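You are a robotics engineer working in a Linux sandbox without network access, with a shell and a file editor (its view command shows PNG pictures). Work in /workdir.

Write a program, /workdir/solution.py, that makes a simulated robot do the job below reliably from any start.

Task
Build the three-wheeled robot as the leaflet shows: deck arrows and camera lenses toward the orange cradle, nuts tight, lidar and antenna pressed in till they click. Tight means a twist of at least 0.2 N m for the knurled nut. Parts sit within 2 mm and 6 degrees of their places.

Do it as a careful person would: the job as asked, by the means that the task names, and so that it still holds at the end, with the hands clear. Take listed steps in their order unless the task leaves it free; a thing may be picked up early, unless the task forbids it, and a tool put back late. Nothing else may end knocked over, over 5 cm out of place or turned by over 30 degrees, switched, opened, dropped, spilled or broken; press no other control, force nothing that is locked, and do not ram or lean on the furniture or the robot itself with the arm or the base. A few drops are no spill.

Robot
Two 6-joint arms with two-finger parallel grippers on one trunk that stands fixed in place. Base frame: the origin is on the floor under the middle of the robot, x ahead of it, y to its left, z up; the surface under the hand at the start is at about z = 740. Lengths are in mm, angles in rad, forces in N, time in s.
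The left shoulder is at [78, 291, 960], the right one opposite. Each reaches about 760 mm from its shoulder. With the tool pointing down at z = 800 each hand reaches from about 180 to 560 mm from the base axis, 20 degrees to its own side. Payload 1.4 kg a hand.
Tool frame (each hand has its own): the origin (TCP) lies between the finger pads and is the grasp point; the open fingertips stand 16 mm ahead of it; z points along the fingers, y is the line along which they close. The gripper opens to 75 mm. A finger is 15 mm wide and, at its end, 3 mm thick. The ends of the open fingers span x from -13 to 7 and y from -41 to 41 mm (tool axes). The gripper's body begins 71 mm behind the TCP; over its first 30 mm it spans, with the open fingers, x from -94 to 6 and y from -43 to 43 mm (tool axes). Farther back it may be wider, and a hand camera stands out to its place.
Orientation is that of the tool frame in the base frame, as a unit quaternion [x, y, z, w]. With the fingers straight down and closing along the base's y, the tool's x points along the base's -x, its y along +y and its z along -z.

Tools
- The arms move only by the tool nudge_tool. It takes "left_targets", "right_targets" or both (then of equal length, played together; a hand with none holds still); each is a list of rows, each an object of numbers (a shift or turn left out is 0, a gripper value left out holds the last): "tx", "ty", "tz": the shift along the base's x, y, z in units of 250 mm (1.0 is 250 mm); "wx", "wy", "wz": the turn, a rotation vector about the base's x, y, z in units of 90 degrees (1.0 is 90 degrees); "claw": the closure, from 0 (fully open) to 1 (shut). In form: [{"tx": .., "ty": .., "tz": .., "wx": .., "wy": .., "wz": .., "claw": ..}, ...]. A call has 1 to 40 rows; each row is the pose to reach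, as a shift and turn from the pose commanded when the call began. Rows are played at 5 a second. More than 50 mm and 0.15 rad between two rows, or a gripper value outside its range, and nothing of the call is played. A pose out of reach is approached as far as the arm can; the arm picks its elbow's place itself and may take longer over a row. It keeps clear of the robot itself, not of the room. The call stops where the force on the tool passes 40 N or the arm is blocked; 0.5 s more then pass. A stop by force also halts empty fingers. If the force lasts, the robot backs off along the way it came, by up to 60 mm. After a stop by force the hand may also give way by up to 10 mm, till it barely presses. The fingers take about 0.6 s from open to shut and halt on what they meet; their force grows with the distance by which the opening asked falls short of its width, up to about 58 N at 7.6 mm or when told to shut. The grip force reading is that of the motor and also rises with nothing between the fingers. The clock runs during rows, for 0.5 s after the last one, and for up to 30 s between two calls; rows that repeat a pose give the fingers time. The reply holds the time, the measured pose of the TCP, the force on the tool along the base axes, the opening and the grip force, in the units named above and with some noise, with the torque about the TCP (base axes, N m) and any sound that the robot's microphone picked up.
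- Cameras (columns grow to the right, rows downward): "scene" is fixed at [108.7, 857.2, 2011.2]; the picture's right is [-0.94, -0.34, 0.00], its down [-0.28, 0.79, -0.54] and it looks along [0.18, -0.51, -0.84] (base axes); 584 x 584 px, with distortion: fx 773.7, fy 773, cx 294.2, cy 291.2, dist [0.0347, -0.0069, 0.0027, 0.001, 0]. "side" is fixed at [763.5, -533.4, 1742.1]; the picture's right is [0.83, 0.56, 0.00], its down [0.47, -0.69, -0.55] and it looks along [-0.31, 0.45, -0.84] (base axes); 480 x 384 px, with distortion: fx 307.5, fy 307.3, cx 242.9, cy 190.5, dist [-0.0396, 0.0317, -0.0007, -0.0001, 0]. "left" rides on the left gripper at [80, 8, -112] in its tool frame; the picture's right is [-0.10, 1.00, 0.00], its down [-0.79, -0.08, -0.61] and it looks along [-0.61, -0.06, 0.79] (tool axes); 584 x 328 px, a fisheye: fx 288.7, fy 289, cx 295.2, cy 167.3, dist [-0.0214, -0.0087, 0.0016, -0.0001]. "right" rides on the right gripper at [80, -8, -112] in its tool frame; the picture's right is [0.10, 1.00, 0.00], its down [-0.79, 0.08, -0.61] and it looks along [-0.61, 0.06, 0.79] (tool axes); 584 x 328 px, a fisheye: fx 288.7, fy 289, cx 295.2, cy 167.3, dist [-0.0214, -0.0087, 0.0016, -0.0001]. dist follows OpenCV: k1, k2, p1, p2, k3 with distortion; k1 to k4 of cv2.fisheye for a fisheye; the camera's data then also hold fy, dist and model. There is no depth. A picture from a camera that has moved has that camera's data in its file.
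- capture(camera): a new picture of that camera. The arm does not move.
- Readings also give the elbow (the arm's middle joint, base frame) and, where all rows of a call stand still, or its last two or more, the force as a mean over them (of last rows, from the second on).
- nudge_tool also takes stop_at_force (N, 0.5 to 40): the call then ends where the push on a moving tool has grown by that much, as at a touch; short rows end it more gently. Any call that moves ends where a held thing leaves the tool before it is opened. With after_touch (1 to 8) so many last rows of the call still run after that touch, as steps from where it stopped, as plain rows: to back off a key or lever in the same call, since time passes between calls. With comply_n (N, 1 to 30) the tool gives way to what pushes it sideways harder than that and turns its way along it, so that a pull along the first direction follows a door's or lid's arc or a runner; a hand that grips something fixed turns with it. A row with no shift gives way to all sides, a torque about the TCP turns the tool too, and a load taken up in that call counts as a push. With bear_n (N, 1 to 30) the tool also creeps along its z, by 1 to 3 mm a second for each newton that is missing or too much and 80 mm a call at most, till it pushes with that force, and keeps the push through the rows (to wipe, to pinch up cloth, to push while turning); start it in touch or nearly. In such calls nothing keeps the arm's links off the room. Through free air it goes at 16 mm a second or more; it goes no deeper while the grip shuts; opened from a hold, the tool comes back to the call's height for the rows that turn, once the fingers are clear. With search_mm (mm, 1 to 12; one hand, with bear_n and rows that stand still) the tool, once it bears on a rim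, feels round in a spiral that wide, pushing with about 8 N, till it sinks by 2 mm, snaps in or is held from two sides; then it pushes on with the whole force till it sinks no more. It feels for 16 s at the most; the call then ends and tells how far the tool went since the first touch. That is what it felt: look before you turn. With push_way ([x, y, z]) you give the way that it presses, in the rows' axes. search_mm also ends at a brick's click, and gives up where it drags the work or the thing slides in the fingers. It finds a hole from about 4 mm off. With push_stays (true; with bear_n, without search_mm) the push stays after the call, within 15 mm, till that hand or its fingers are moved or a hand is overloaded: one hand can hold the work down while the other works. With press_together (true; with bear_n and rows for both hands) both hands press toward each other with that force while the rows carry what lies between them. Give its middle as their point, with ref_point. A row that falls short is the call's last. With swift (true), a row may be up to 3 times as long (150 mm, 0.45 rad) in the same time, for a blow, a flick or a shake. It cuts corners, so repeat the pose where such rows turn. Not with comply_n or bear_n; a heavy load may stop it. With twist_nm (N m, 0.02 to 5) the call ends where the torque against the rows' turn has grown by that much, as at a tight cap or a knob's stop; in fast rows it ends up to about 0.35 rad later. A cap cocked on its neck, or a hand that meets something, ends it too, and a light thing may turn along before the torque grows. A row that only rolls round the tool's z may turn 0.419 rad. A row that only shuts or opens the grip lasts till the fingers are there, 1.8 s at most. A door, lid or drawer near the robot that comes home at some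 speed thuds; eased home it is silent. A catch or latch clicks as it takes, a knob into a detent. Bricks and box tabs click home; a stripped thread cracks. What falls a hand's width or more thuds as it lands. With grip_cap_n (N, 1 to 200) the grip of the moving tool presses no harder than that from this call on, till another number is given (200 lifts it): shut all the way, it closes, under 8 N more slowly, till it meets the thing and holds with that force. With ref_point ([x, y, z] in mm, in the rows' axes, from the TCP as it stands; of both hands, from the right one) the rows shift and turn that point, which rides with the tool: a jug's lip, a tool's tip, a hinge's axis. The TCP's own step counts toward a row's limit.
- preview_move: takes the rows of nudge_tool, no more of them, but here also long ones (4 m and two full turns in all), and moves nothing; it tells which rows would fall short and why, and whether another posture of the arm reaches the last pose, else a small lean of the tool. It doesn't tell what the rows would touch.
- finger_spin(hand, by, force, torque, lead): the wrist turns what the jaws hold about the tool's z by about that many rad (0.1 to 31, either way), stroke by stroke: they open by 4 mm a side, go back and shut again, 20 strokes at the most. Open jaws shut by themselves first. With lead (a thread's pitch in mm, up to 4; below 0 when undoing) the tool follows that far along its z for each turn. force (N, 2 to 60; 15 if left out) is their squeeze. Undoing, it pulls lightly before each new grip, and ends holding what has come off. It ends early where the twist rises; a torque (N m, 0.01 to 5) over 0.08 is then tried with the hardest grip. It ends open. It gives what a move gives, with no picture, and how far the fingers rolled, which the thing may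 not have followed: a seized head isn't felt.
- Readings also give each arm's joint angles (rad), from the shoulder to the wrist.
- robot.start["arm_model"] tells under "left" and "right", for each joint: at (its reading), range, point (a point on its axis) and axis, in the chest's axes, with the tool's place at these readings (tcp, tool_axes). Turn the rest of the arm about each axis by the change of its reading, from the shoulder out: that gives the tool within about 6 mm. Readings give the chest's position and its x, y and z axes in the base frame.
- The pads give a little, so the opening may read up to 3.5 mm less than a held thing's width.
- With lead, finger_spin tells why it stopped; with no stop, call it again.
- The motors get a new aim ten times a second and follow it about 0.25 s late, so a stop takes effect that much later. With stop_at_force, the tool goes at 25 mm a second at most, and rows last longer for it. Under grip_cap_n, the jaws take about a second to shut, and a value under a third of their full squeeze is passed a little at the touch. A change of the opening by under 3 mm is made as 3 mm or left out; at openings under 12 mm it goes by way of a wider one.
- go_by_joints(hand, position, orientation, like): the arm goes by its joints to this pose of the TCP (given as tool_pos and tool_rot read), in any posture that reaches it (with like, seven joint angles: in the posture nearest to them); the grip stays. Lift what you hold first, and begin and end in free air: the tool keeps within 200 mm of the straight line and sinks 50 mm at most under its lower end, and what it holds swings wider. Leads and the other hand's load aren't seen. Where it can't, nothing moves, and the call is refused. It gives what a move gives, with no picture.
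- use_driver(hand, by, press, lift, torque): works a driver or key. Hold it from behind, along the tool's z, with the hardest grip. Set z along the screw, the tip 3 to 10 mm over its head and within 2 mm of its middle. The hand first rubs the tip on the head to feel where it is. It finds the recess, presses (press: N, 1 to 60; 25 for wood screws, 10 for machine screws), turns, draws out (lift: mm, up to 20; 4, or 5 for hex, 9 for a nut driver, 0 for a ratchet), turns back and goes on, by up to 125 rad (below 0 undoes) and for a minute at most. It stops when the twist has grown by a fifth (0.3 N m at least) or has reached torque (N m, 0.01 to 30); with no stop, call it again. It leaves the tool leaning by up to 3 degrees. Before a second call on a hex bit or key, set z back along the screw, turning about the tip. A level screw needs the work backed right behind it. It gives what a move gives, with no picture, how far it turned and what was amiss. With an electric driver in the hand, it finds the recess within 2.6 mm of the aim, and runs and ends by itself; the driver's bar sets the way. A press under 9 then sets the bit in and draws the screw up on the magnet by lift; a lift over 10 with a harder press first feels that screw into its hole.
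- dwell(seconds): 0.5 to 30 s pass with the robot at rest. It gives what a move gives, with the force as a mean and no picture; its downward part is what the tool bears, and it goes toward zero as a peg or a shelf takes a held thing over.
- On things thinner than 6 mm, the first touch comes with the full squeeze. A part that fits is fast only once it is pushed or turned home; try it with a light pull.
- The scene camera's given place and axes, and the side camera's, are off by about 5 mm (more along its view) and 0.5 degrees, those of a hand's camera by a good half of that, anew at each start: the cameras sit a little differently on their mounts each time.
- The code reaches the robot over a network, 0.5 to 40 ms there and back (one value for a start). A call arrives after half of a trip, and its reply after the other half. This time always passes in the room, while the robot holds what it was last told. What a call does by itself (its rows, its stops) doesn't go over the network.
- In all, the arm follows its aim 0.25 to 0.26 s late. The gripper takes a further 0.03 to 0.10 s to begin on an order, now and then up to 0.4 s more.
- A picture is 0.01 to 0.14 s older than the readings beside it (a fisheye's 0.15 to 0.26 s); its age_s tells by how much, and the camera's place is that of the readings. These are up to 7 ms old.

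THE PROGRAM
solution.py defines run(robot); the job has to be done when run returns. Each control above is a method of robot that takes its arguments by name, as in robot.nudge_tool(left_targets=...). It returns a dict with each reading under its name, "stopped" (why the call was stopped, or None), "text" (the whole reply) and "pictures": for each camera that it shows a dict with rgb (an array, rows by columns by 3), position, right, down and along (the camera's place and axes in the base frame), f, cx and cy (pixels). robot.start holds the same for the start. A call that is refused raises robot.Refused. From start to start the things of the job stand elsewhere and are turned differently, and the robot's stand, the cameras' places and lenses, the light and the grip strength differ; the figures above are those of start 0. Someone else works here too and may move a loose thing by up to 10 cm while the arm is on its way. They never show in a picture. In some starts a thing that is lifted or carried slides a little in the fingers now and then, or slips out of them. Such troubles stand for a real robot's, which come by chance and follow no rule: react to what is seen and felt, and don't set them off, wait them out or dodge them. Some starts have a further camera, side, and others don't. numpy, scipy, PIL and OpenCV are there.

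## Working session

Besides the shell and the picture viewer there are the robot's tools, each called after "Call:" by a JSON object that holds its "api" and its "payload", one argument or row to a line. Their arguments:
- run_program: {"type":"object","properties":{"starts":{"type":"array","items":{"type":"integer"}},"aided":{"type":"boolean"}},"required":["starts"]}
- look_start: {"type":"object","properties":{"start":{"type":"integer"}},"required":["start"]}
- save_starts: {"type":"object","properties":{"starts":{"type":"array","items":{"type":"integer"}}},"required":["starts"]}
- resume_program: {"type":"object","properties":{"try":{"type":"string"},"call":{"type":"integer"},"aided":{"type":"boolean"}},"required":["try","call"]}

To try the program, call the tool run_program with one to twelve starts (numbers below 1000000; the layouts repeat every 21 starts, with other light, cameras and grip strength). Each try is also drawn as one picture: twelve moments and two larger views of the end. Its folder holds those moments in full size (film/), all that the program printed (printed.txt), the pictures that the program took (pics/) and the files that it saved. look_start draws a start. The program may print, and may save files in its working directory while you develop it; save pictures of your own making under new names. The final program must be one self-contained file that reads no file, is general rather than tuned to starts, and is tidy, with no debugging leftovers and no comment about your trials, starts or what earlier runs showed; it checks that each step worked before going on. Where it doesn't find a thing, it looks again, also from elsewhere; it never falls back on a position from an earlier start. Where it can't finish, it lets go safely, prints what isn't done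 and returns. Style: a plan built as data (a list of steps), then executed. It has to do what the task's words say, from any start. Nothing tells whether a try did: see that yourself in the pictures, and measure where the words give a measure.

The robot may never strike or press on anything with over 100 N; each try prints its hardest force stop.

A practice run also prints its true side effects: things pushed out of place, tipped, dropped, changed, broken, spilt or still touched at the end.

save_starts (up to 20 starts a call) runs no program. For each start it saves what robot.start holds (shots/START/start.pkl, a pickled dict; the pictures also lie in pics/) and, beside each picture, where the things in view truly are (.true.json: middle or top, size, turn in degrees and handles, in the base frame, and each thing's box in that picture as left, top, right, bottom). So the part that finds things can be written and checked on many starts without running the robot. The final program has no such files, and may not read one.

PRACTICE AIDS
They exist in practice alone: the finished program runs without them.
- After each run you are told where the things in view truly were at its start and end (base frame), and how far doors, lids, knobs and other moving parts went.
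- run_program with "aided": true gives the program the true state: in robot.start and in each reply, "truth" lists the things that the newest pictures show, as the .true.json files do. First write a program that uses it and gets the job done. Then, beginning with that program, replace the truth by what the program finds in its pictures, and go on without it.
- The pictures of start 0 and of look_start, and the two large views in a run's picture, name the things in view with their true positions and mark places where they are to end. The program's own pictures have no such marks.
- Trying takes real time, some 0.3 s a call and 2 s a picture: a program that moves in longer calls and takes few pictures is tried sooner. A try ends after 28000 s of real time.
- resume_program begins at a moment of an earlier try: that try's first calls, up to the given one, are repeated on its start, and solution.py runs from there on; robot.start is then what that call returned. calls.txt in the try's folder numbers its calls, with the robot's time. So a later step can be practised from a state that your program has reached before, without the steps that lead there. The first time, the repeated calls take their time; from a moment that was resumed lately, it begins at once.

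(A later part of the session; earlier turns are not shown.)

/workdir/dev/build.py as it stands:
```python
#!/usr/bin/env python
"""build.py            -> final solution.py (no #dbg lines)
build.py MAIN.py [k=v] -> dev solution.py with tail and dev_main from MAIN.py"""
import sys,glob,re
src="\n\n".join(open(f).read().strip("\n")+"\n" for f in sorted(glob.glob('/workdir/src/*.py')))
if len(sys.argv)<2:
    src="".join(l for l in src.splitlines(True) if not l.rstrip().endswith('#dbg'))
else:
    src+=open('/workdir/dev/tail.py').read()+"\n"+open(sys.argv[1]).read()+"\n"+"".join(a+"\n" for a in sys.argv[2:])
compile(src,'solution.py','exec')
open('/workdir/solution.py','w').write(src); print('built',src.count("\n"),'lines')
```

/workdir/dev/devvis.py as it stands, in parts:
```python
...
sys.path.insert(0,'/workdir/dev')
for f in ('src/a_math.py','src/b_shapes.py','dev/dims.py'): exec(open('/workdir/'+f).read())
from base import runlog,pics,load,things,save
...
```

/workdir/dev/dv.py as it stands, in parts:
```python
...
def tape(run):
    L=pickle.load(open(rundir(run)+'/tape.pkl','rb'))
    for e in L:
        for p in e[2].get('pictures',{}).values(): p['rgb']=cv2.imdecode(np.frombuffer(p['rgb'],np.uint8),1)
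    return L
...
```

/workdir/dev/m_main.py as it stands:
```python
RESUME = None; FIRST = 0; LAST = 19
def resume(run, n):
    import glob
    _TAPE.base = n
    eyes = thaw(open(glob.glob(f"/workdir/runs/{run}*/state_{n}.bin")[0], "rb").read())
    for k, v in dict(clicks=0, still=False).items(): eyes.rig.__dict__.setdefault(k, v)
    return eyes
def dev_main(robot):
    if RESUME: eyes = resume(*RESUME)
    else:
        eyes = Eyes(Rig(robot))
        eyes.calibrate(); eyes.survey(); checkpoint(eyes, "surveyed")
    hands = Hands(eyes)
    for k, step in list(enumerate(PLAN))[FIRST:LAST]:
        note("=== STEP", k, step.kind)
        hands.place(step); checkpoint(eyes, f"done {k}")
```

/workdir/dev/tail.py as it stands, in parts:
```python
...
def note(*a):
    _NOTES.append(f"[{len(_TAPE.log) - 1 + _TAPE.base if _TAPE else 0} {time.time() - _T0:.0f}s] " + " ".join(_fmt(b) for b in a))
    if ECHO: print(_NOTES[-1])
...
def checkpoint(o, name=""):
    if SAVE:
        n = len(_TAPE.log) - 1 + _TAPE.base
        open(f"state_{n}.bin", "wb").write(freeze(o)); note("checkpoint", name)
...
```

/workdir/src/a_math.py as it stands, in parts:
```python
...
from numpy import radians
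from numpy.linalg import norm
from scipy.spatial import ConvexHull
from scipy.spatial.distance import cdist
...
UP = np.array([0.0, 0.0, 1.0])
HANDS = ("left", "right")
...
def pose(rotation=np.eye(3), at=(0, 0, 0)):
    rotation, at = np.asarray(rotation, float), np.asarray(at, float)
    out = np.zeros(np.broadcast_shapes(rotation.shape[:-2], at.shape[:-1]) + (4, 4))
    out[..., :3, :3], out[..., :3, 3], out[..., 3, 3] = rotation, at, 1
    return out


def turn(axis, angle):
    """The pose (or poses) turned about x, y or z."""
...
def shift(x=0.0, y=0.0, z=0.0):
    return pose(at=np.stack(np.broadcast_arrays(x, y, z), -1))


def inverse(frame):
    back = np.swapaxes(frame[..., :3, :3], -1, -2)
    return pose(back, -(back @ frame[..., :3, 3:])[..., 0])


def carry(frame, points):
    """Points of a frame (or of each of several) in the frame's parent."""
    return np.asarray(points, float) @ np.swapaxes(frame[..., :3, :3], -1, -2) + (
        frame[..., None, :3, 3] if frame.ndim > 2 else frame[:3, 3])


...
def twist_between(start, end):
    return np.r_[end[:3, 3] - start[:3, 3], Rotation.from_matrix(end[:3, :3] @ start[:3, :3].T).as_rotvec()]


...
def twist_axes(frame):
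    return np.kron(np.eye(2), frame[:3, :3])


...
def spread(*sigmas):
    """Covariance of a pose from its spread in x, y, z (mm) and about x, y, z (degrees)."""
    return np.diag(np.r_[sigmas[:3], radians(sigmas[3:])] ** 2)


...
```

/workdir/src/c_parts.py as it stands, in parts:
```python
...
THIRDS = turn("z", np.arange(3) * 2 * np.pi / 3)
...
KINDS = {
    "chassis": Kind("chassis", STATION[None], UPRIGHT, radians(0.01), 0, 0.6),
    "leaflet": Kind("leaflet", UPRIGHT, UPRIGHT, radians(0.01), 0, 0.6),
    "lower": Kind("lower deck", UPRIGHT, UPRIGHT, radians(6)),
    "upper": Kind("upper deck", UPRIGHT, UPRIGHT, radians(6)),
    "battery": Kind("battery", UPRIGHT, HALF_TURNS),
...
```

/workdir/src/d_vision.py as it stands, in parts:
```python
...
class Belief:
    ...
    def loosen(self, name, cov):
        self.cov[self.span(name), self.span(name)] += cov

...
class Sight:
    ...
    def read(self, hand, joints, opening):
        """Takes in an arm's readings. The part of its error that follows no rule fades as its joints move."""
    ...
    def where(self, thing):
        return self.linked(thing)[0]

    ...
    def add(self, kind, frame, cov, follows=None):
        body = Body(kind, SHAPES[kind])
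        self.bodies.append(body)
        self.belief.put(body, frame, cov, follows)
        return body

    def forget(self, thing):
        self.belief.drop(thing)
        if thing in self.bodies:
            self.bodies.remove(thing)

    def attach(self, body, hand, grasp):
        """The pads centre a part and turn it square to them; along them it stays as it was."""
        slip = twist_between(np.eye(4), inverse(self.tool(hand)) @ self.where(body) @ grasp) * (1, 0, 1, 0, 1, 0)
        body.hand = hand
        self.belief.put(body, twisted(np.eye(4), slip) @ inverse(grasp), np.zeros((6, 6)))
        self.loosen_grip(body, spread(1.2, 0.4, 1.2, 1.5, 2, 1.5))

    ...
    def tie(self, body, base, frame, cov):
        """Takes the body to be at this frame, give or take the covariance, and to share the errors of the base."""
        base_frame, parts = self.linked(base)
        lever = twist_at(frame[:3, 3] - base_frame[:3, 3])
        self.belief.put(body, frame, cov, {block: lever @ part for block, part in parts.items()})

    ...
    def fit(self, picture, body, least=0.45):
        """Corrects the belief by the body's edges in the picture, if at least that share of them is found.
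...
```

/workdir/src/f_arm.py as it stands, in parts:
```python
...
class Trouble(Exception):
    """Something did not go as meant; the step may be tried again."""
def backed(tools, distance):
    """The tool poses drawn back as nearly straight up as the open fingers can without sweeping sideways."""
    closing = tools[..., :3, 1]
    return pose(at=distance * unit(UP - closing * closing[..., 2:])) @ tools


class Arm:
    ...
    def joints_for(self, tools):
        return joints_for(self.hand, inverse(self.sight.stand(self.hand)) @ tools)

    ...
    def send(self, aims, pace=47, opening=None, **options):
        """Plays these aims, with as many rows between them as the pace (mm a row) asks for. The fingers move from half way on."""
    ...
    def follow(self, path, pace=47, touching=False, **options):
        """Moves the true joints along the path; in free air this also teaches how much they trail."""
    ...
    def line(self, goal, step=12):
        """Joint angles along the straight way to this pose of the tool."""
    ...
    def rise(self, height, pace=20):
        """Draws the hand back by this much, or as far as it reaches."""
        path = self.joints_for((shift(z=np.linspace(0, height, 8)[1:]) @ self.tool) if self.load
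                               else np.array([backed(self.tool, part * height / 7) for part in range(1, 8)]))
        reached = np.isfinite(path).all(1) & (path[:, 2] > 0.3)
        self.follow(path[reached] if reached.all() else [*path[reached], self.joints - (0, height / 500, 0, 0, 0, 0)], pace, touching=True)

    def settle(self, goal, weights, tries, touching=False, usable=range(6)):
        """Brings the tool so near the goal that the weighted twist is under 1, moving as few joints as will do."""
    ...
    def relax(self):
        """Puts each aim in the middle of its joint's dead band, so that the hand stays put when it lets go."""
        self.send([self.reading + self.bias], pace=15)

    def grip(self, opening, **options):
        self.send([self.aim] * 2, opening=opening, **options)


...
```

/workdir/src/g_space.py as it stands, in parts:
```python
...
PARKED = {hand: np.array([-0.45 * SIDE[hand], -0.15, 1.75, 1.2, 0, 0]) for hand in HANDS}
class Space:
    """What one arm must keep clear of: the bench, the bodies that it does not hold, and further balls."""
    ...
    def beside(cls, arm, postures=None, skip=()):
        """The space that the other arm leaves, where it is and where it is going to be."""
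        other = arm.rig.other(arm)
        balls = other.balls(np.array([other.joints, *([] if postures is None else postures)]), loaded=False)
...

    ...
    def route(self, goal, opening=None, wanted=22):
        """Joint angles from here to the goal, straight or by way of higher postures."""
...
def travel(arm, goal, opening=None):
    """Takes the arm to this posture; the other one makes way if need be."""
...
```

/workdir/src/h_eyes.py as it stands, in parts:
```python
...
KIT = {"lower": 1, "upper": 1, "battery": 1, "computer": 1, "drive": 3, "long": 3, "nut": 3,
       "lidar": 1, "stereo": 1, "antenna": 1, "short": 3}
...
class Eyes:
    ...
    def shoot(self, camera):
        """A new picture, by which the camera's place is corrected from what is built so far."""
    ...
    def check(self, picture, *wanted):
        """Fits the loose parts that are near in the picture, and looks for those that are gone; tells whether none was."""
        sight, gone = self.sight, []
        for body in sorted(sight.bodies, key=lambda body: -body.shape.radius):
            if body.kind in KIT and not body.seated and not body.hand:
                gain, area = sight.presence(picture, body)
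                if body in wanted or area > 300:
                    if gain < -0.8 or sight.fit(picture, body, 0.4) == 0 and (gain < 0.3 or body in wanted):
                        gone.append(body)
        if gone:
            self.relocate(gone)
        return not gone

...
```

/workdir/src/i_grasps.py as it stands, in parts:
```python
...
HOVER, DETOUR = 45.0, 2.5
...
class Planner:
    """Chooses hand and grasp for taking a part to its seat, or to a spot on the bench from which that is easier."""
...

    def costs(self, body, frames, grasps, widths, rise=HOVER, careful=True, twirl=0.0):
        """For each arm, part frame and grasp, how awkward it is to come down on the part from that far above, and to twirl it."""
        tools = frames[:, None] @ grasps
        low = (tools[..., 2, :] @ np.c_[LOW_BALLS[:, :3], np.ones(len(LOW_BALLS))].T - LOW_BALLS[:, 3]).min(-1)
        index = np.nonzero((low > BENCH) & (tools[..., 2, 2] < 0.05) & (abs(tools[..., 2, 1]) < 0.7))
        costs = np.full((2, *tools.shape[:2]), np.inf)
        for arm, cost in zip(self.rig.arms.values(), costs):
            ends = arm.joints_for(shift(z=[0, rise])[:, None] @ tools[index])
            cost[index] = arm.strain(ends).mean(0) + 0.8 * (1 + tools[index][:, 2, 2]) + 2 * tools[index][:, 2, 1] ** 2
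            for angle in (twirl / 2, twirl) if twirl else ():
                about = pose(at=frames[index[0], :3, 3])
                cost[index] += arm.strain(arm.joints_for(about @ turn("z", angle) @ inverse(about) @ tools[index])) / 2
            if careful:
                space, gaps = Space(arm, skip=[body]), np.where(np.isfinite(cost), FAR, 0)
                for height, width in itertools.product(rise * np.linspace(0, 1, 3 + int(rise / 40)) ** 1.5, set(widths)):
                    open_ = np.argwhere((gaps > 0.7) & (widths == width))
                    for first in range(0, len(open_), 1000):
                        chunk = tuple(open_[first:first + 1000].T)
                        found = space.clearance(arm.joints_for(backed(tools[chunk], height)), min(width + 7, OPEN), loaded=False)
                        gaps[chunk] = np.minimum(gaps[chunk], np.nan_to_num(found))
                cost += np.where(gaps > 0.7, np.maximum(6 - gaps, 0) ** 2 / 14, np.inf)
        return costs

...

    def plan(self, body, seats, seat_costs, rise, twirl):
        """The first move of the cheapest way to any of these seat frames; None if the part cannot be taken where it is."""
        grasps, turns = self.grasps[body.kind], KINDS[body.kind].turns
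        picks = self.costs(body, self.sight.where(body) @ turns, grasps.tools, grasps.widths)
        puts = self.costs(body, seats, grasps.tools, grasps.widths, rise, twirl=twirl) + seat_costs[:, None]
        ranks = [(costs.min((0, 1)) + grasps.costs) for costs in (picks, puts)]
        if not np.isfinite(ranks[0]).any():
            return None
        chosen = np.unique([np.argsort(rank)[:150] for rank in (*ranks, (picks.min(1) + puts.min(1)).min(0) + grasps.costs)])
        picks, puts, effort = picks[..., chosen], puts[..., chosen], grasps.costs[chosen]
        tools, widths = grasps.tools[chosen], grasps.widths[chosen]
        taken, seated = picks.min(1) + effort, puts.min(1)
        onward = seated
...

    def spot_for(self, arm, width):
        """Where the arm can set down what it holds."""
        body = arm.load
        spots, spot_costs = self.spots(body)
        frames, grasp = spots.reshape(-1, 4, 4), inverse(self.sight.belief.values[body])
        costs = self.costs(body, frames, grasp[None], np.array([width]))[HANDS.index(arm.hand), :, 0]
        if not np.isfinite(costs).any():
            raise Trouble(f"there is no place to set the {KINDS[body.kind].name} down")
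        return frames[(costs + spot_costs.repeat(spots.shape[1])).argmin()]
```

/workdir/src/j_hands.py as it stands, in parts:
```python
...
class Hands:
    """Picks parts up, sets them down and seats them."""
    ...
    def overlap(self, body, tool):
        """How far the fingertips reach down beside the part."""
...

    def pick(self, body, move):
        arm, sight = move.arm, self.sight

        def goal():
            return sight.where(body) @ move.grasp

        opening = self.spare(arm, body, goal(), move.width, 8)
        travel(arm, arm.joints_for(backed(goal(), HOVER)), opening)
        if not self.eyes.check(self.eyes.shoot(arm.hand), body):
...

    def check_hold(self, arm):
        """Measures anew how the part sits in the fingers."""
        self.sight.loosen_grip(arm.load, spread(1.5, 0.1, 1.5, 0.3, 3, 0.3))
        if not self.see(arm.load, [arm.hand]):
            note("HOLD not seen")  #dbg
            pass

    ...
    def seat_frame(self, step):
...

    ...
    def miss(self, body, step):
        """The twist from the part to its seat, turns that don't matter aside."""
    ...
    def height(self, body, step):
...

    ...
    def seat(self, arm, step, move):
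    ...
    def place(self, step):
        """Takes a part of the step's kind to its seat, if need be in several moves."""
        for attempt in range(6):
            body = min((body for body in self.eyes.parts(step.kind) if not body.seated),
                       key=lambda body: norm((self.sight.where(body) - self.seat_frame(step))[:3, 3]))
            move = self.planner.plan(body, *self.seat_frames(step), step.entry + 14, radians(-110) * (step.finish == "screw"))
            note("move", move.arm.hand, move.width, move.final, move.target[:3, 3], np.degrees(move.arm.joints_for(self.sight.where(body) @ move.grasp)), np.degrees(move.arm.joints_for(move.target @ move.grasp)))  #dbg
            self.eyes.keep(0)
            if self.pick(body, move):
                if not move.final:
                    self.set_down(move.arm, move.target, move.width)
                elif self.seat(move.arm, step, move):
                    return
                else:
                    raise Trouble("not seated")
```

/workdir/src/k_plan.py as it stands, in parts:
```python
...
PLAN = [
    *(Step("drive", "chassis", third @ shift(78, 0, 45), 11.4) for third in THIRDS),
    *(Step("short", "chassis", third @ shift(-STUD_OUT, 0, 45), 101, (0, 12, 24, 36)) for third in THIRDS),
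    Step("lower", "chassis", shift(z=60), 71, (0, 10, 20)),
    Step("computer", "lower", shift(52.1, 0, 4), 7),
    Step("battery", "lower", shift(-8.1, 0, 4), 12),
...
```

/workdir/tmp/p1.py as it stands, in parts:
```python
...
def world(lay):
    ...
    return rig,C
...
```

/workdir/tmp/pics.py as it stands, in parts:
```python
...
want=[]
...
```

```bash
cd /workdir; python - <<'E'
import re
p='src/i_grasps.py'; s=open(p).read()
s=s.replace("rise=HOVER, careful=True, twirl=0.0):\n        \"\"\"For each arm, part frame and grasp, how awkward it is to come down on the part from that far above, and to twirl it.\"\"\"",
"rise=HOVER, careful=True):\n        \"\"\"For each arm, part frame and grasp, how awkward it is to come down on the part from that far above.\"\"\"")
a=s.index("            for angle in (twirl / 2"); b=s.index("            if careful:")
s=s[:a]+s[b:]
s=s.replace("def plan(self, body, seats, seat_costs, rise, twirl):","def plan(self, body, seats, seat_costs, rise):").replace("rise, twirl=twirl)","rise)")
s=s.replace('''    def spot_for(self''','''    def stroke(self, body, seat):
        """The arm, and its tool poses from the part's foot, for a long and easy clockwise turn of the part in its seat."""
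        grasps, turns = self.grasps[body.kind], turn("z", radians(np.arange(0, -720, -7.5)))
        costs = self.costs(body, pose(at=seat[:3, 3]) @ turns[:48], grasps.tools, grasps.widths + 5, 0)
        costs = np.tile(costs, (1, 2, 1)) + grasps.costs
        best = np.inf, None, None
        for count in range(5, 30):
            spans = sliding_window_view(costs, count, 1)
            effort = (spans.mean(-1) + 6) / (count - 1)
            side, first, grasp = np.unravel_index(effort.argmin(), effort.shape)
            if effort.min() < best[0]:
                best = effort.min(), self.rig.arms[HANDS[side]], turns[first:first + count] @ grasps.tools[grasp]
        if best[1] is None:
            raise Trouble(f"no hand can turn the {KINDS[body.kind].name}")
        return best[1:]

    def spot_for(self''')
open(p,'w').write(s)
p='src/a_math.py'; s=open(p).read()
s=s.replace("from numpy.linalg import norm\n","from numpy.lib.stride_tricks import sliding_window_view\nfrom numpy.linalg import norm\n")
open(p,'w').write(s)
p='src/j_hands.py'; s=open(p).read()
s=s.replace(', radians(-110) * (step.finish == "screw"))',')')
open(p,'w').write(s)
E
cat > tmp/n1.py <<'E'
exec(open('/workdir/tmp/p1.py').read().split("if __name__")[0])
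seen=set(); P=None
for lay in range(21):
    rig,C=world(lay); S=rig.sight; key=tuple(C[:2,3].round().astype(int).tolist())
    if key in seen: continue
    seen.add(key); P=P or Planner(rig); P.rig,P.sight=rig,S; t=time.time()
    for b in list(S.bodies):
        if b.kind in KIT: S.forget(b)
    S.add('upper',C@shift(z=114),spread(*[.01]*6))
    nuts=[S.add('nut',C@T@shift(-66,0,118),spread(*[.01]*6)) for T in THIRDS]
    out=[]
    for nut in nuts:
        arm,T=P.stroke(nut,S.where(nut))
        out.append(f"{arm.hand} {7.5*(len(T)-1)} lean {np.degrees(np.arccos(-T[0,2,2])):.0f} tip {carry(T[0],[(6.6,0,14.3),(-4.6,0,14.3)])[:,2].min():.1f}")
    print(lay,key,' | '.join(out),f'{time.time()-t:.1f}s')
E
OMP_NUM_THREADS=1 python tmp/n1.py
```

```text
0 (425, -20) right 157.5 lean 30 tip 5.2 | right 150.0 lean 30 tip 5.2 | right 187.5 lean 45 tip 7.8 2.6s
1 (525, 30) left 97.5 lean 45 tip 2.5 | left 172.5 lean 45 tip 7.8 | right 157.5 lean 45 tip 7.8 1.4s
2 (525, -20) right 97.5 lean 45 tip 2.5 | left 157.5 lean 45 tip 7.8 | right 165.0 lean 45 tip 7.8 1.1s
3 (475, 30) left 135.0 lean 45 tip 2.5 | left 180.0 lean 45 tip 7.8 | right 172.5 lean 45 tip 7.8 1.8s
4 (475, -70) right 142.5 lean 38 tip 2.6 | right 142.5 lean 30 tip 5.2 | right 180.0 lean 45 tip 7.8 1.6s
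7 (525, -120) right 127.5 lean 45 tip 2.5 | right 165.0 lean 45 tip 7.8 | right 180.0 lean 45 tip 7.8 1.3s
9 (575, 30) left 52.5 lean 45 tip 2.5 | left 150.0 lean 45 tip 7.8 | right 135.0 lean 45 tip 7.8 0.9s
10 (525, 80) left 120.0 lean 45 tip 2.5 | left 172.5 lean 45 tip 7.8 | left 157.5 lean 45 tip 7.8 1.3s
12 (375, 30) left 210.0 lean 8 tip 4.5 | right 157.5 lean 30 tip 5.2 | left 157.5 lean 30 tip 5.2 2.7s
17 (425, 80) left 210.0 lean 8 tip 4.5 | left 180.0 lean 45 tip 7.8 | left 157.5 lean 30 tip 5.2 2.3s
```

```bash
cd /workdir; python - <<'E'
p='src/j_hands.py'; s=open(p).read()
a=s.index("    def pick(self, body, move):"); b=s.index("    def check_hold")
s=s[:a]+'''    def reach(self, arm, body, grasp, width):
        """Brings the open fingers down beside the part; tells whether it stayed where it was meanwhile."""
        def goal():
            return self.sight.where(body) @ grasp

        opening = self.spare(arm, body, goal(), width, 8)
        travel(arm, arm.joints_for(backed(goal(), HOVER)), opening)
        if not self.eyes.check(self.eyes.shoot(arm.hand), body):
            return False
        spare = (opening - width) / 2
        weights = np.diag(1 / np.array([2, min(2, spare / 3), 3, 0.04, 0.06, 0.04])) @ twist_axes(goal()).T
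        above = np.clip(self.overlap(body, goal()) + 6, 10, HOVER - 8)
        arm.follow(arm.line(backed(goal(), above)), pace=20)
        if not self.eyes.check(self.eyes.shoot(arm.hand), body):
            return False
        arm.settle(backed(goal(), above), weights, 4)
        arm.follow(arm.line(goal(), 5), pace=10, touching=True)
        note("pick miss", twist_between(arm.tool, goal()) @ twist_axes(goal()) * np.repeat([1, 57.3], 3), "above", above, "opening", opening)  #dbg
        arm.settle(goal(), np.diag(1 / np.array([1.5, 1.2, 1.5, 0.05, 0.07, 0.05])) @ twist_axes(goal()).T, 3, touching=True)
        if norm(twist_between(arm.tool, goal())[:3]) > 5:
            raise Trouble(f"the fingers do not get down beside the {KINDS[body.kind].name}")
        return True

    def pick(self, body, move):
        arm = move.arm
        if not self.reach(arm, body, move.grasp, move.width):
            return False
        arm.relax()
        arm.grip(0)
        note("gripped", arm.opening, move.width, self.rig.reply[arm.hand + "_gripper_force"])  #dbg
        if not -4.5 < arm.opening - move.width < 2.5:
            raise Trouble(f"the fingers do not hold the {KINDS[body.kind].name} as meant")
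        self.sight.attach(body, arm.hand, move.grasp)
        arm.rise(HOVER, pace=15)
        self.check_hold(arm)
        return True

'''+s[b:]
open(p,'w').write(s)
p='src/h_eyes.py'; s=open(p).read()
s=s.replace('''                        gone.append(body)
        if gone:''','''                        gone.append(body)
            elif body in wanted:
                sight.fit(picture, body, 0.4)
        if gone:''')
open(p,'w').write(s)
E
cat > dev/m_x2.py <<'E'
exec(open("/workdir/dev/m_main.py").read())
def dev_main(robot):
    eyes = resume("013", 41); rig = eyes.rig; S = rig.sight; hands = Hands(eyes); step = PLAN[13]
    step.drops = (6,)
    def wr(arm): r = rig.reply; return "F", r[arm.hand + "_force"], "M", r[arm.hand + "_ft_torque"], "w", arm.opening, "g", r[arm.hand + "_gripper_force"], "lag", np.degrees(arm.aim - arm.reading)
    def verify(body, step, cameras):
        base = eyes.chassis; body.seated = True
        S.tie(body, base, shift(z=6) @ hands.seat_frame(step), spread(.3, .3, 2, 1, 1, 1))
        for c in cameras: S.fit(eyes.shoot(c), body, .4)
        note("on stud", hands.miss(body, step)); checkpoint(eyes, "on stud")
        arm, tools = hands.planner.stroke(body, hands.seat_frame(step))
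        other = rig.other(arm); other.follow(Space.beside(other).route(PARKED[other.hand]))
        def path(dz=0): return arm.joints_for(pose(at=S.where(body)[:3, 3] + UP * dz) @ tools)
        hands.reach(arm, body, inverse(S.where(body)) @ pose(at=S.where(body)[:3, 3]) @ tools[0], 26.2)
        for k in range(16):
            arm.grip(26.2 - 2.2); note("grip", *wr(arm))
            arm.follow(path(-2)[1:], touching=True); note("turned", k, 7.5 * (len(tools) - 1), *wr(arm), "off", (inverse(arm.tool) @ S.where(body) @ shift(z=12))[:3, 3], (inverse(tools[0]) @ shift(z=12))[:3, 3])
            arm.send([arm.reading + arm.bias] * 2, opening=39)
            arm.follow(path()[-2::-1], touching=True); note("back", *wr(arm), "off", (inverse(arm.tool) @ S.where(body) @ shift(z=12))[:3, 3])
            if k % 2:
                S.belief.loosen(body, spread(.01, .01, 1, .01, .01, .01)); S.fit(eyes.shoot(arm.hand), body, .4)
                note("height", hands.height(body, step))
                if hands.height(body, step) < -1.5: break
        return True
    hands.verify = verify
    hands.place(step)
E
python dev/build.py dev/m_x2.py
```

```text
built 2227 lines
```

Call:
{"api": "resume_program", "payload": {
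  "try": "013_start14",
  "call": 41,
  "aided": true
}}

```text
start 14: the program ran to its end; ended at 129 s after 35 calls; force stops 0; side effects: none; picture: runs/021_start14/film.png
truly, at the start (base frame, mm): drive unit middle [234.0, 364.0, 761.0], turned 76.0 degrees; drive unit middle [471.0, 480.0, 761.0], turned 135.0 degrees; drive unit middle [291.0, 170.0, 771.0], turned 180.0 degrees; short spacer middle [285.0, -45.0, 755.0], turned 93.0 degrees; short spacer middle [311.0, 111.0, 755.0], turned -38.0 degrees; short spacer middle [242.0, -422.0, 761.0], turned 21.0 degrees; long spacer middle [352.0, -408.0, 765.0], turned -141.0 degrees; long spacer middle [352.0, -506.0, 765.0], turned -76.0 degrees; long spacer middle [359.0, -247.0, 765.0], turned -102.0 degrees; lower deck middle [470.0, 215.0, 760.0], turned -90.0 degrees; upper deck middle [470.0, -255.0, 761.0], turned -90.0 degrees; robot battery middle [606.0, 350.0, 755.0], turned 71.0 degrees; robot computer middle [348.0, 308.0, 751.0], turned 92.0 degrees; stereo camera middle [292.0, -389.0, 754.0], turned -100.0 degrees; knurled nut middle [575.0, -485.0, 748.0], turned 81.0 degrees; knurled nut middle [435.0, -371.0, 748.0], turned 6.0 degrees
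truly, at the end (base frame, mm): drive unit middle [234.0, 364.0, 761.0], turned 76.0 degrees; drive unit middle [471.0, 480.0, 761.0], turned 135.0 degrees; drive unit middle [291.0, 170.0, 771.0], turned 180.0 degrees; short spacer middle [285.0, -45.0, 755.0], turned 93.0 degrees; short spacer middle [311.0, 111.0, 755.0], turned -38.0 degrees; short spacer middle [242.0, -422.0, 761.0], turned 21.0 degrees; long spacer middle [352.0, -408.0, 765.0], turned -141.0 degrees; long spacer middle [352.0, -506.0, 765.0], turned -76.0 degrees; long spacer middle [359.0, -247.0, 765.0], turned -102.0 degrees; lower deck middle [470.0, 215.0, 760.0], turned -90.0 degrees; upper deck middle [470.0, -255.0, 761.0], turned -90.0 degrees; robot battery middle [606.0, 350.0, 755.0], turned 71.0 degrees; robot computer middle [348.0, 308.0, 751.0], turned 92.0 degrees; stereo camera middle [292.0, -389.0, 754.0], turned -100.0 degrees; knurled nut middle [575.0, -485.0, 748.0], turned 81.0 degrees; knurled nut middle [492.0, -20.0, 873.0], turned -49.0 degrees
reach
    travel(arm, arm.joints_for(backed(goal(), HOVER)), opening)
    ~~~~~~^^^^^^^^^^^^^^^^^^^^^^^^^^^^^^^^^^^^^^^^^^^^^^^^^^^^^
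  File "solution.py", line 1506, in travel
    raise Trouble(f"the {arm.hand} arm does not reach that far")
<run_path>.Trouble: the right arm does not reach that far

calls 35 pics 8 real 53s in calls 46s
```

```bash
cd /workdir; python - <<'E'
p='dev/m_x2.py'; s=open(p).read()
s=s.replace("@ tools[0], 26.2)","@ tools[len(tools) // 2], 26.2)\n        arm.follow(path()[len(tools) // 2 - 1::-1], touching=True)")
open(p,'w').write(s)
E
W=250 ./n 021 | head -30; python dev/build.py dev/m_x2.py
```

```text
/workdir/runs/021_start14
[41 4s] plan nut direct 2.72 best 2.72 pick 2.44 seat 1.50
[41 4s] move right 26.20 True [488.03 -21.24 864.02] [ -10.57 37.22 107.99 36.89 -11.89 -100.18] [33.47 53.46 48.61 63.79 0.55 3.5 ]
[48 12s] pick miss [ 0.03 -0.46 1. 0.04 0.25 0.17] above 18.31 opening 42.20
[50 13s] gripped 25.70 26.20 50.20
[62 32s] approach [-0.91 -1.82 5.29 2.27 -3.66 -0. ] lean [ 1.91 -3.31 -0. ]
[63 33s] rub 0 [-1.7 1.85 -0.33 1.98 -3.07 -0. ] swing 7 lag [ 0.41 1.53 -1.27 -0.22 -0.04 -0.02]
[64 35s] rub 1 [-1.41 -0.67 -0.3 2. -3.12 -0. ] swing 7.00 lag [-0.61 1.76 -1.43 -0.18 -0.04 -0.03]
[65 36s] rub 2 [-0.57 1.99 -0.12 2.1 -3.21 -0. ] swing 8.19 lag [ 0.54 1.65 -1.34 -0.2 0.07 -0.02]
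[66 38s] rub 3 [ 2.36 -1.08 -0.48 2.28 -3.49 -0. ] swing 9.33 lag [-0.82 1.23 -0.62 -0.2 0.16 -0.01]
[67 40s] rub 4 [ 2.62 2.68 -1.77 2.25 -3.43 -0. ] swing 10.31 lag [ 0.7 1.56 -0.68 -0.17 0.06 -0.02]
[68 42s] rub 5 [ 2. -1.56 -6.3 1.92 -2.9 -0. ] swing 11.00 lag [-0.96 0.96 -0.35 -0.52 0.3 -0. ]
[69 44s] down [ 8.18 0.78 -4.93 1.12 -1.81 -0. ] 8.07 to 6.00
[75 49s] on stud [-0.22 -0.13 -6.77 0.01 -0.01 -0. ]
[75 50s] checkpoint on stud
[76 53s] Traceback (most recent call last):
 File "solution.py", line 2194, in run
 try: dev_main(_TAPE)
 ~~~~~~~~^^^^^^^
 File "solution.py", line 2226, in dev_main
 hands.place(step)
 ~~~~~~~~~~~^^^^^^
 File "solution.py", line 2120, in place
 elif self.seat(move.arm, step, move):
 ~~~~~~~~~^^^^^^^^^^^^^^^^^^^^^^
 File "solution.py", line 2096, in seat
 return self.verify(body, step, cameras)
 ~~~~~~~~~~~^^^^^^^^^^^^^^^^^^^^^
 File "solution.py", line 2214, in verify
 hands.reach(arm, body, inverse(S.where(body)) @ pose(at=S.where(body)[:3, 3]) @ tools[0], 26.2)
built 2228 lines
```

Call:
{"api": "resume_program", "payload": {
  "try": "013_start14",
  "call": 41,
  "aided": true
}}

```text
start 14: the program ran to its end; ended at 361 s after 117 calls; force stops 0; side effects: ov nut2 is still touched; picture: runs/022_start14/film.png
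truly, at the start (base frame, mm): drive unit middle [234.0, 364.0, 761.0], turned 76.0 degrees; drive unit middle [471.0, 480.0, 761.0], turned 135.0 degrees; drive unit middle [291.0, 170.0, 771.0], turned 180.0 degrees; short spacer middle [285.0, -45.0, 755.0], turned 93.0 degrees; short spacer middle [311.0, 111.0, 755.0], turned -38.0 degrees; short spacer middle [242.0, -422.0, 761.0], turned 21.0 degrees; long spacer middle [352.0, -408.0, 765.0], turned -141.0 degrees; long spacer middle [352.0, -506.0, 765.0], turned -76.0 degrees; long spacer middle [359.0, -247.0, 765.0], turned -102.0 degrees; lower deck middle [470.0, 215.0, 760.0], turned -90.0 degrees; upper deck middle [470.0, -255.0, 761.0], turned -90.0 degrees; robot battery middle [606.0, 350.0, 755.0], turned 71.0 degrees; robot computer middle [348.0, 308.0, 751.0], turned 92.0 degrees; stereo camera middle [292.0, -389.0, 754.0], turned -100.0 degrees; knurled nut middle [575.0, -485.0, 748.0], turned 81.0 degrees; knurled nut middle [435.0, -371.0, 748.0], turned 6.0 degrees
truly, at the end (base frame, mm): drive unit middle [234.0, 364.0, 761.0], turned 76.0 degrees; drive unit middle [471.0, 480.0, 761.0], turned 135.0 degrees; drive unit middle [291.0, 170.0, 771.0], turned 180.0 degrees; short spacer middle [285.0, -45.0, 755.0], turned 93.0 degrees; short spacer middle [311.0, 111.0, 755.0], turned -38.0 degrees; short spacer middle [242.0, -422.0, 761.0], turned 21.0 degrees; long spacer middle [352.0, -408.0, 765.0], turned -141.0 degrees; long spacer middle [352.0, -506.0, 765.0], turned -76.0 degrees; long spacer middle [359.0, -247.0, 765.0], turned -102.0 degrees; lower deck middle [470.0, 215.0, 760.0], turned -90.0 degrees; upper deck middle [470.0, -255.0, 761.0], turned -90.0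 degrees; robot battery middle [606.0, 350.0, 755.0], turned 71.0 degrees; robot computer middle [348.0, 308.0, 751.0], turned 92.0 degrees; stereo camera middle [292.0, -389.0, 754.0], turned -100.0 degrees; knurled nut middle [575.0, -485.0, 748.0], turned 81.0 degrees; knurled nut middle [513.0, -22.0, 855.0], turned 142.0 degrees
^^^^^^^^^^^^^^^^^^^^
  File "solution.py", line 1270, in send
    raise Trouble(f"the {self.hand} arm was stopped: {reply['stopped'] or short[0]}")
<run_path>.Trouble: the right arm was stopped: stopped in row 30 (right hand): the held thing left the tool; the commanded pose is now the measured one

calls 117 pics 16 real 265s in calls 255s
```

```bash
cd /workdir; W=250 ./n 022 " rub " | tail -70
```

```text
[84 66s] on stud [-0.16 -0.12 -6.75 0.01 -0. -0. ]
[84 67s] checkpoint on stud
[92 75s] pick miss [-0.99 -0.73 -1.7 0.06 -0.1 0.22] above 28.71 opening 42.20
[97 81s] grip F (-7.50 -2.70 0.40) M (0.27 -0.48 0.03) w 26.50 g 19.10 lag [-0.37 2.03 -1.91 4.56 0.63 -1.09]
[98 88s] turned 0 187.50 F (-9.60 -8.00 -0.30) M (0.30 -0.38 0.08) w 25.80 g 15.50 lag [ 0.2 2.45 -2.94 3.23 0.38 2.53] off [-1.4 -3.85 0.52] [-1.46 -0. -0.96]
[100 92s] back F (-10.60 -5.50 -2.50) M (0.32 -0.44 -0.11) w 39.30 g 1.40 lag [-0.46 2.32 -2.54 4.58 0.68 -2.09] off [-1.09 11.19 4.33]
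[101 93s] grip F (-9.30 -4.30 0.60) M (0.36 -0.56 0.00) w 26.50 g 23.80 lag [-0.34 1.95 -1.88 4.48 0.32 -1.86]
[102 101s] turned 1 187.50 F (-8.80 -7.60 1.10) M (0.37 -0.47 0.10) w 25.80 g 15.30 lag [ 0.22 2.02 -2.22 3.21 0.77 3.45] off [-2.57 -4.89 0.2 ] [-1.46 -0. -0.96]
[104 105s] back F (-2.00 -0.60 -0.10) M (0.31 -0.41 -0.06) w 39.30 g 1.20 lag [-0.37 1.26 -0.53 4.57 0.74 -1.77] off [-2.26 16.57 3.93]
[106 107s] height 6.44
[107 109s] grip F (-10.00 -5.80 -0.30) M (0.32 -0.56 0.00) w 26.90 g 23.30 lag [-0.25 1.18 -0.52 4.56 0.44 -1.49]
[108 117s] turned 2 187.50 F (-9.90 -7.20 -0.20) M (0.44 -0.50 0.11) w 25.80 g 19.30 lag [ 0.19 1.59 -1.6 3.22 0.59 3.52] off [-2.54 -6.33 -0.85] [-1.46 -0. -0.96]
[110 122s] back F (-12.10 -6.30 -1.60) M (0.37 -0.52 -0.04) w 39.30 g 2.70 lag [-0.37 1.95 -1.91 4.56 0.73 -1.76] off [-2.1 12.8 3.73]
[111 123s] grip F (-2.60 -0.90 2.60) M (0.20 -0.45 -0.06) w 26.70 g 23.70 lag [-0.19 1.93 -1.92 4.55 0.35 -1.35]
[112 130s] turned 3 187.50 F (-11.60 -8.80 0.10) M (0.33 -0.41 0.07) w 26.20 g 21.40 lag [ 0.09 1.7 -1.21 3.22 0.08 2.72] off [-1.38 -8.49 1.59] [-1.46 -0. -0.96]
[114 135s] back F (-7.20 -4.00 -1.70) M (0.16 -0.14 -0.05) w 39.10 g 0.00 lag [-0.34 3.25 -4.39 4.58 0.67 -1.08] off [-2.39 6.58 3.22]
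[116 136s] height 6.13
[117 138s] grip F (-5.10 -2.00 3.50) M (0.40 -0.70 0.04) w 26.50 g 23.20 lag [-0.22 1.69 -1.6 4.57 0.43 -1.19]
[118 147s] turned 4 187.50 F (-13.80 -9.70 -1.00) M (0.36 -0.43 0.04) w 26.00 g 20.20 lag [ 0.02 1.82 -2.06 2.16 0.35 2.98] off [-3.64 -5.07 -0.11] [-1.46 -0. -0.96]
[120 152s] back F (-10.20 -5.70 -1.20) M (0.23 -0.38 -0.10) w 39.30 g 1.50 lag [-0.4 2.4 -2.91 4.41 0.73 -1.74] off [-1.97 9.6 2.67]
[121 153s] grip F (-6.20 -2.60 2.40) M (0.25 -0.46 0.04) w 26.40 g 22.90 lag [-0.17 2.31 -2.71 4.43 0.45 -1.39]
[122 161s] turned 5 187.50 F (-11.70 -9.20 -0.30) M (0.40 -0.53 0.11) w 25.80 g 20.20 lag [ 0.1 2.12 -2.15 3.09 0.59 3.83] off [-2.77 -4.46 1.35] [-1.46 -0. -0.96]
[124 165s] back F (-9.00 -4.80 0.00) M (0.35 -0.41 -0.05) w 39.30 g 1.80 lag [-0.37 2.35 -2.58 4.45 0.74 -2.31] off [-1.72 10.51 4.51]
[126 167s] height 3.51
[127 168s] grip F (-4.50 -1.50 3.50) M (0.14 -0.39 -0.01) w 26.40 g 23.40 lag [-0.17 2.34 -2.58 4.46 0.35 -1.79]
[128 176s] turned 6 187.50 F (-12.70 -8.90 -1.10) M (0.36 -0.52 0.09) w 26.40 g 17.70 lag [ 0.15 2.29 -2.11 3.38 0.27 3.34] off [-0.02 -8.06 5.19] [-1.46 -0. -0.96]
[130 180s] back F (-10.70 -5.70 -1.20) M (0.40 -0.47 -0.01) w 39.80 g 2.00 lag [-0.36 2.61 -2.95 5.02 0.64 -1.27] off [-2.09 13.32 5.33]
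[131 181s] grip F (-13.30 -7.80 0.50) M (0.39 -0.64 0.09) w 26.90 g 24.70 lag [-0.23 2.2 -2.15 4.91 0.14 -1.27]
[132 190s] turned 7 187.50 F (-12.90 -10.40 -1.70) M (0.46 -0.56 0.09) w 26.20 g 21.10 lag [ 0.1 1.82 -1.57 3.54 0.45 3.69] off [-2.27 -8.47 1.66] [-1.46 -0. -0.96]
[134 195s] back F (-7.50 -3.00 -0.40) M (0.35 -0.58 -0.10) w 39.80 g 2.80 lag [-0.41 2.42 -3.03 5. 0.77 -2.47] off [-1.69 11.37 2.32]
[136 196s] height 2.16
[137 198s] grip F (-11.70 -6.20 2.90) M (0.79 -1.13 -0.03) w 25.80 g 14.40 lag [-0.32 2.44 -4.03 4.92 0.65 -4.54]
[138 206s] turned 8 187.50 F (-12.20 -9.40 -0.70) M (0.39 -0.49 0.04) w 26.00 g 14.70 lag [ 0.06 2.32 -3.37 3.36 0.59 2.92] off [-4.56 -4.41 -0.81] [-1.46 -0. -0.96]
[140 210s] back F (-4.50 -1.50 0.30) M (0.29 -0.47 -0.08) w 39.40 g 2.00 lag [-0.34 2.39 -2.85 5.24 0.58 -1.92] off [-2.6 13.49 3.97]
[141 211s] grip F (-10.40 -5.90 0.00) M (0.32 -0.55 -0.01) w 26.90 g 24.30 lag [-0.16 1.99 -2.16 5.24 0.18 -1.63]
[142 219s] turned 9 187.50 F (-12.10 -9.20 0.30) M (0.46 -0.50 0.09) w 25.80 g 19.60 lag [ 0.24 2.39 -3.26 3.7 0.37 3.22] off [-1.57 -4.53 -1.59] [-1.46 -0. -0.96]
[144 223s] back F (-10.10 -5.90 -0.70) M (0.45 -0.52 -0.03) w 39.30 g 2.30 lag [-0.26 2.51 -2.95 5.27 0.68 -1.69] off [-3.15 13.34 3.8 ]
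[146 225s] height 1.67
[147 226s] grip F (-5.40 -2.50 1.80) M (0.26 -0.46 -0.03) w 27.00 g 24.20 lag [-0.15 2.48 -2.86 5.26 0.28 -1.29]
[148 235s] turned 10 187.50 F (-12.40 -11.00 0.80) M (0.41 -0.58 0.06) w 26.70 g 22.80 lag [ 0.1 1.66 -0.97 2.34 -0.01 3.91] off [ -0.01 -10.07 3.11] [-1.46 -0. -0.96]
[150 239s] back F (-6.90 -3.50 -1.60) M (0.19 -0.30 -0.09) w 38.90 g 1.10 lag [-0.34 2.49 -3.19 4.94 0.69 -1.14] off [-2.96 11.78 1.77]
[151 241s] grip F (-12.60 -5.90 0.50) M (0.40 -0.61 0.08) w 26.70 g 24.70 lag [-0.2 1.45 -1.29 4.91 0.47 -1.32]
[152 250s] turned 11 187.50 F (-9.80 -5.90 1.00) M (0.27 -0.51 0.10) w 26.20 g 23.30 lag [-0.34 0.75 -0.02 3.47 1.26 2.38] off [ -9.04 -12.75 2.1 ] [-1.46 -0. -0.96]
[154 254s] back F (-6.30 -3.80 -1.80) M (0.25 -0.21 -0.03) w 39.10 g 0.10 lag [-0.38 1.84 -1.69 4.94 0.69 -0.85] off [-2.72 15.82 2.46]
[156 256s] height 1.67
[157 257s] grip F (-11.60 -4.30 -0.10) M (0.25 -0.57 0.08) w 26.40 g 22.10 lag [-0.38 1.63 -1.52 4.94 0.69 -0.63]
[158 265s] TEXT (stopped in row 30 (right hand): the held thing left the tool; the commanded pose is now the measured one)
[158 265s] Traceback (most recent call last):
 File "solution.py", line 2194, in run
 try: dev_main(_TAPE)
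 ~~~~~~~~^^^^^^^
 File "solution.py", line 2227, in dev_main
 hands.place(step)
 ~~~~~~~~~~~^^^^^^
 File "solution.py", line 2120, in place
 elif self.seat(move.arm, step, move):
 ~~~~~~~~~^^^^^^^^^^^^^^^^^^^^^^
 File "solution.py", line 2096, in seat
 return self.verify(body, step, cameras)
 ~~~~~~~~~~~^^^^^^^^^^^^^^^^^^^^^
 File "solution.py", line 2218, in verify
 arm.follow(path(-2)[1:], touching=True); note("turned", k, 7.5 * (len(tools) - 1), *wr(arm), "off", (inverse(arm.tool) @ S.where(body) @ shift(z=12))[:3, 3], (inverse(tools[0]) @ shift(z=12))[:3, 3])
 ~~~~~~~~~~^^^^^^^^^^^^^^^^^^^^^^^^^^^^^
 File "solution.py", line 1289, in follow
 self.send(aims + aims[-1:], pace, **options)
 ~~~~~~~~~^^^^^^^^^^^^^^^^^^^^^^^^^^^^^^^^^^^
 File "solution.py", line 1270, in send
 raise Trouble(f"the {self.hand} arm was stopped: {reply['stopped'] or short[0]}")
<run_path>.Trouble: the right arm was stopped: stopped in row 30 (right hand): the held thing left the tool; the commanded pose is now the measured one
```

```bash
cd /workdir; cat > tmp/t.py <<'E'
exec(open('/workdir/dev/dv.py').read())
L=tape(22)
for i in list(range(85,104))+[157,158]:
    n,kw,r,dt=L[i-41]
    if n=='capture': continue
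    print(i,n,len(kw.get('right_targets',[])),f"t {r['t']:.1f} dt {dt:.1f}",np.degrees(r['right_joint angles']).round(1),np.array(r['right_tool_pos']),r['right_force'],[k for k in r if not k.startswith(('left','right','chest'))][2:])
print(L[100-41][2]['text'])
E
OMP_NUM_THREADS=1 python tmp/t.py;  OMP_NUM_THREADS=1 python tmp/pics.py 022 1.2 2 84-160
```

```text
85 nudge_tool 0 t 146.1 dt 2.1 [33.8 57.7  0.  32.2 71.4 89.9  2.4] [494.1  -7.5 919.8] [6.8, 5.7, 1.2] ['t', 'truth', 'pictures']
86 nudge_tool 4 t 147.5 dt 0.8 [33.4 55.5  0.  35.3 70.6 89.5  1.9] [491.3 -12.2 924.7] [7.6, 6.1, 2.3] ['t', 'truth', 'pictures']
87 dwell 0 t 148.5 dt 0.4 [33.4 55.5  0.  35.3 70.6 89.5  1.9] [491.3 -12.2 924.7] [8.4, 6.2, 1.5] ['t', 'truth', 'pictures']
89 nudge_tool 3 t 149.9 dt 0.6 [33.3 53.8  0.  41.9 66.  89.4  1.7] [490.1 -14.  908.9] [7.9, 6.3, 1.3] ['t', 'truth', 'pictures']
90 dwell 0 t 150.9 dt 0.4 [33.3 53.8  0.  41.9 65.9 89.4  1.7] [490.6 -13.8 909.4] [8.3, 5.2, 0.7] ['t', 'truth', 'pictures']
92 nudge_tool 8 t 153.3 dt 1.1 [33.3 52.2  0.  51.4 57.7 89.4  2. ] [489.8 -13.8 880.6] [8.1, 6.1, 2.1] ['t', 'truth', 'pictures']
93 nudge_tool 3 t 154.7 dt 0.6 [33.3 51.9  0.  50.3 58.5 90.1  2.3] [492.  -15.1 888. ] [0.7, 1.1, -2.7] ['t', 'truth', 'pictures']
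94 nudge_tool 3 t 155.8 dt 0.7 [33.2 51.9  0.  52.6 56.8 90.1  2.3] [490.3 -16.3 877.9] [8.3, 5.8, 0.5] ['t', 'truth', 'pictures']
95 nudge_tool 3 t 156.9 dt 0.5 [33.2 51.6  0.  51.5 57.5 89.2  2.5] [490.8 -13.1 885.4] [1.0, 0.6, -1.9] ['t', 'truth', 'pictures']
96 nudge_tool 17 t 160.9 dt 2.0 [ 33.1  64.2   0.   26.6  83.7  73.9 -95.9] [503.   -6.1 887.2] [-7.4, -4.9, -1.6] ['t', 'truth', 'pictures']
97 nudge_tool 3 t 162.2 dt 1.3 [ 33.1  64.2   0.   26.6  83.7  74.1 -95.9] [503.4  -7.  887.1] [-7.5, -2.7, 0.4] ['t', 'truth', 'pictures']
98 nudge_tool 30 t 168.8 dt 7.2 [ 34.   63.2   0.   29.2  83.9 104.5  90.7] [490.3  -8.9 883. ] [-9.6, -8.0, -0.3] ['t', 'truth', 'pictures']
99 nudge_tool 3 t 169.9 dt 0.9 [ 33.9  63.4   0.   29.7  83.5 104.4  91.3] [490.8  -9.5 880. ] [5.1, 2.7, 0.9] ['t', 'truth', 'pictures']
100 nudge_tool 29 t 176.2 dt 2.9 [ 33.2  63.9   0.   27.2  83.7  74.1 -94.9] [500.8  -7.  886.3] [-10.6, -5.5, -2.5] ['t', 'truth', 'pictures']
101 nudge_tool 3 t 177.8 dt 1.5 [ 33.1  64.3   0.   26.6  83.8  74.4 -95.1] [503.5  -8.2 886.3] [-9.3, -4.3, 0.6] ['t', 'truth', 'pictures']
102 nudge_tool 29 t 184.3 dt 8.1 [ 34.   63.6   0.   28.5  83.9 104.1  89.8] [490.5  -7.5 882.4] [-8.8, -7.6, 1.1] ['t', 'truth', 'pictures']
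103 nudge_tool 3 t 185.4 dt 0.7 [ 33.9  63.5   0.   29.2  83.5 104.1  90.6] [491.   -7.9 880.9] [4.8, 3.9, 0.2] ['t', 'truth', 'pictures']
157 nudge_tool 3 t 353.7 dt 1.5 [ 33.2  66.4   0.   23.6  83.7  74.2 -96.3] [508.6  -2.4 881.2] [-11.6, -4.3, -0.1] ['t', 'truth', 'pictures']
158 nudge_tool 30 t 360.6 dt 7.7 [ 34.9  65.5   0.   26.4  82.8 103.6  92.4] [494.3   7.1 876.8] [-0.5, 1.0, -0.2] ['t', 'stopped in row 30 (right hand)', 'truth', 'pictures']
t: 176.2
left_tool_pos: [297.7, 412.7, 1037.6]
left_tool_rot: [-0.242, 0.954, 0.029, 0.174]
left_force: [0.8, -0.5, -2.3]
left_mean force: [0.42, -0.71, -1.48]
left_ft_torque: [-0.01, -0.1, 0.03]
left_gripper_width: 75.0
left_gripper_force: 0.2
left_joint angles: [-0.459, -0.169, 0.0, 1.749, 1.208, 1.555, 0.042]
left_elbow: [37.9, 289.3, 1220.0]
right_tool_pos: [500.8, -7.0, 886.3]
right_tool_rot: [0.893, -0.427, -0.096, -0.109]
right_force: [-10.6, -5.5, -2.5]
right_mean force: [-9.54, -5.13, -1.55]
right_ft_torque: [0.32, -0.44, -0.11]
right_gripper_width: 39.3
right_gripper_force: 1.4
right_joint angles: [0.579, 1.115, 0.0, 0.475, 1.461, 1.293, -1.656]
right_elbow: [275.0, -159.2, 1076.0]
right joints allow a turn about the tool's z of: [0.0, -0.349]
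chest position: [-0.1, 0.1, 960.0]
chest axes: [[1.0, 0.0, 0.0001], [0.0, 1.0, 0.0], [-0.0001, 0.0, 1.0]]
[84, 88, 91, 106, 116, 126, 136, 146, 156]
```

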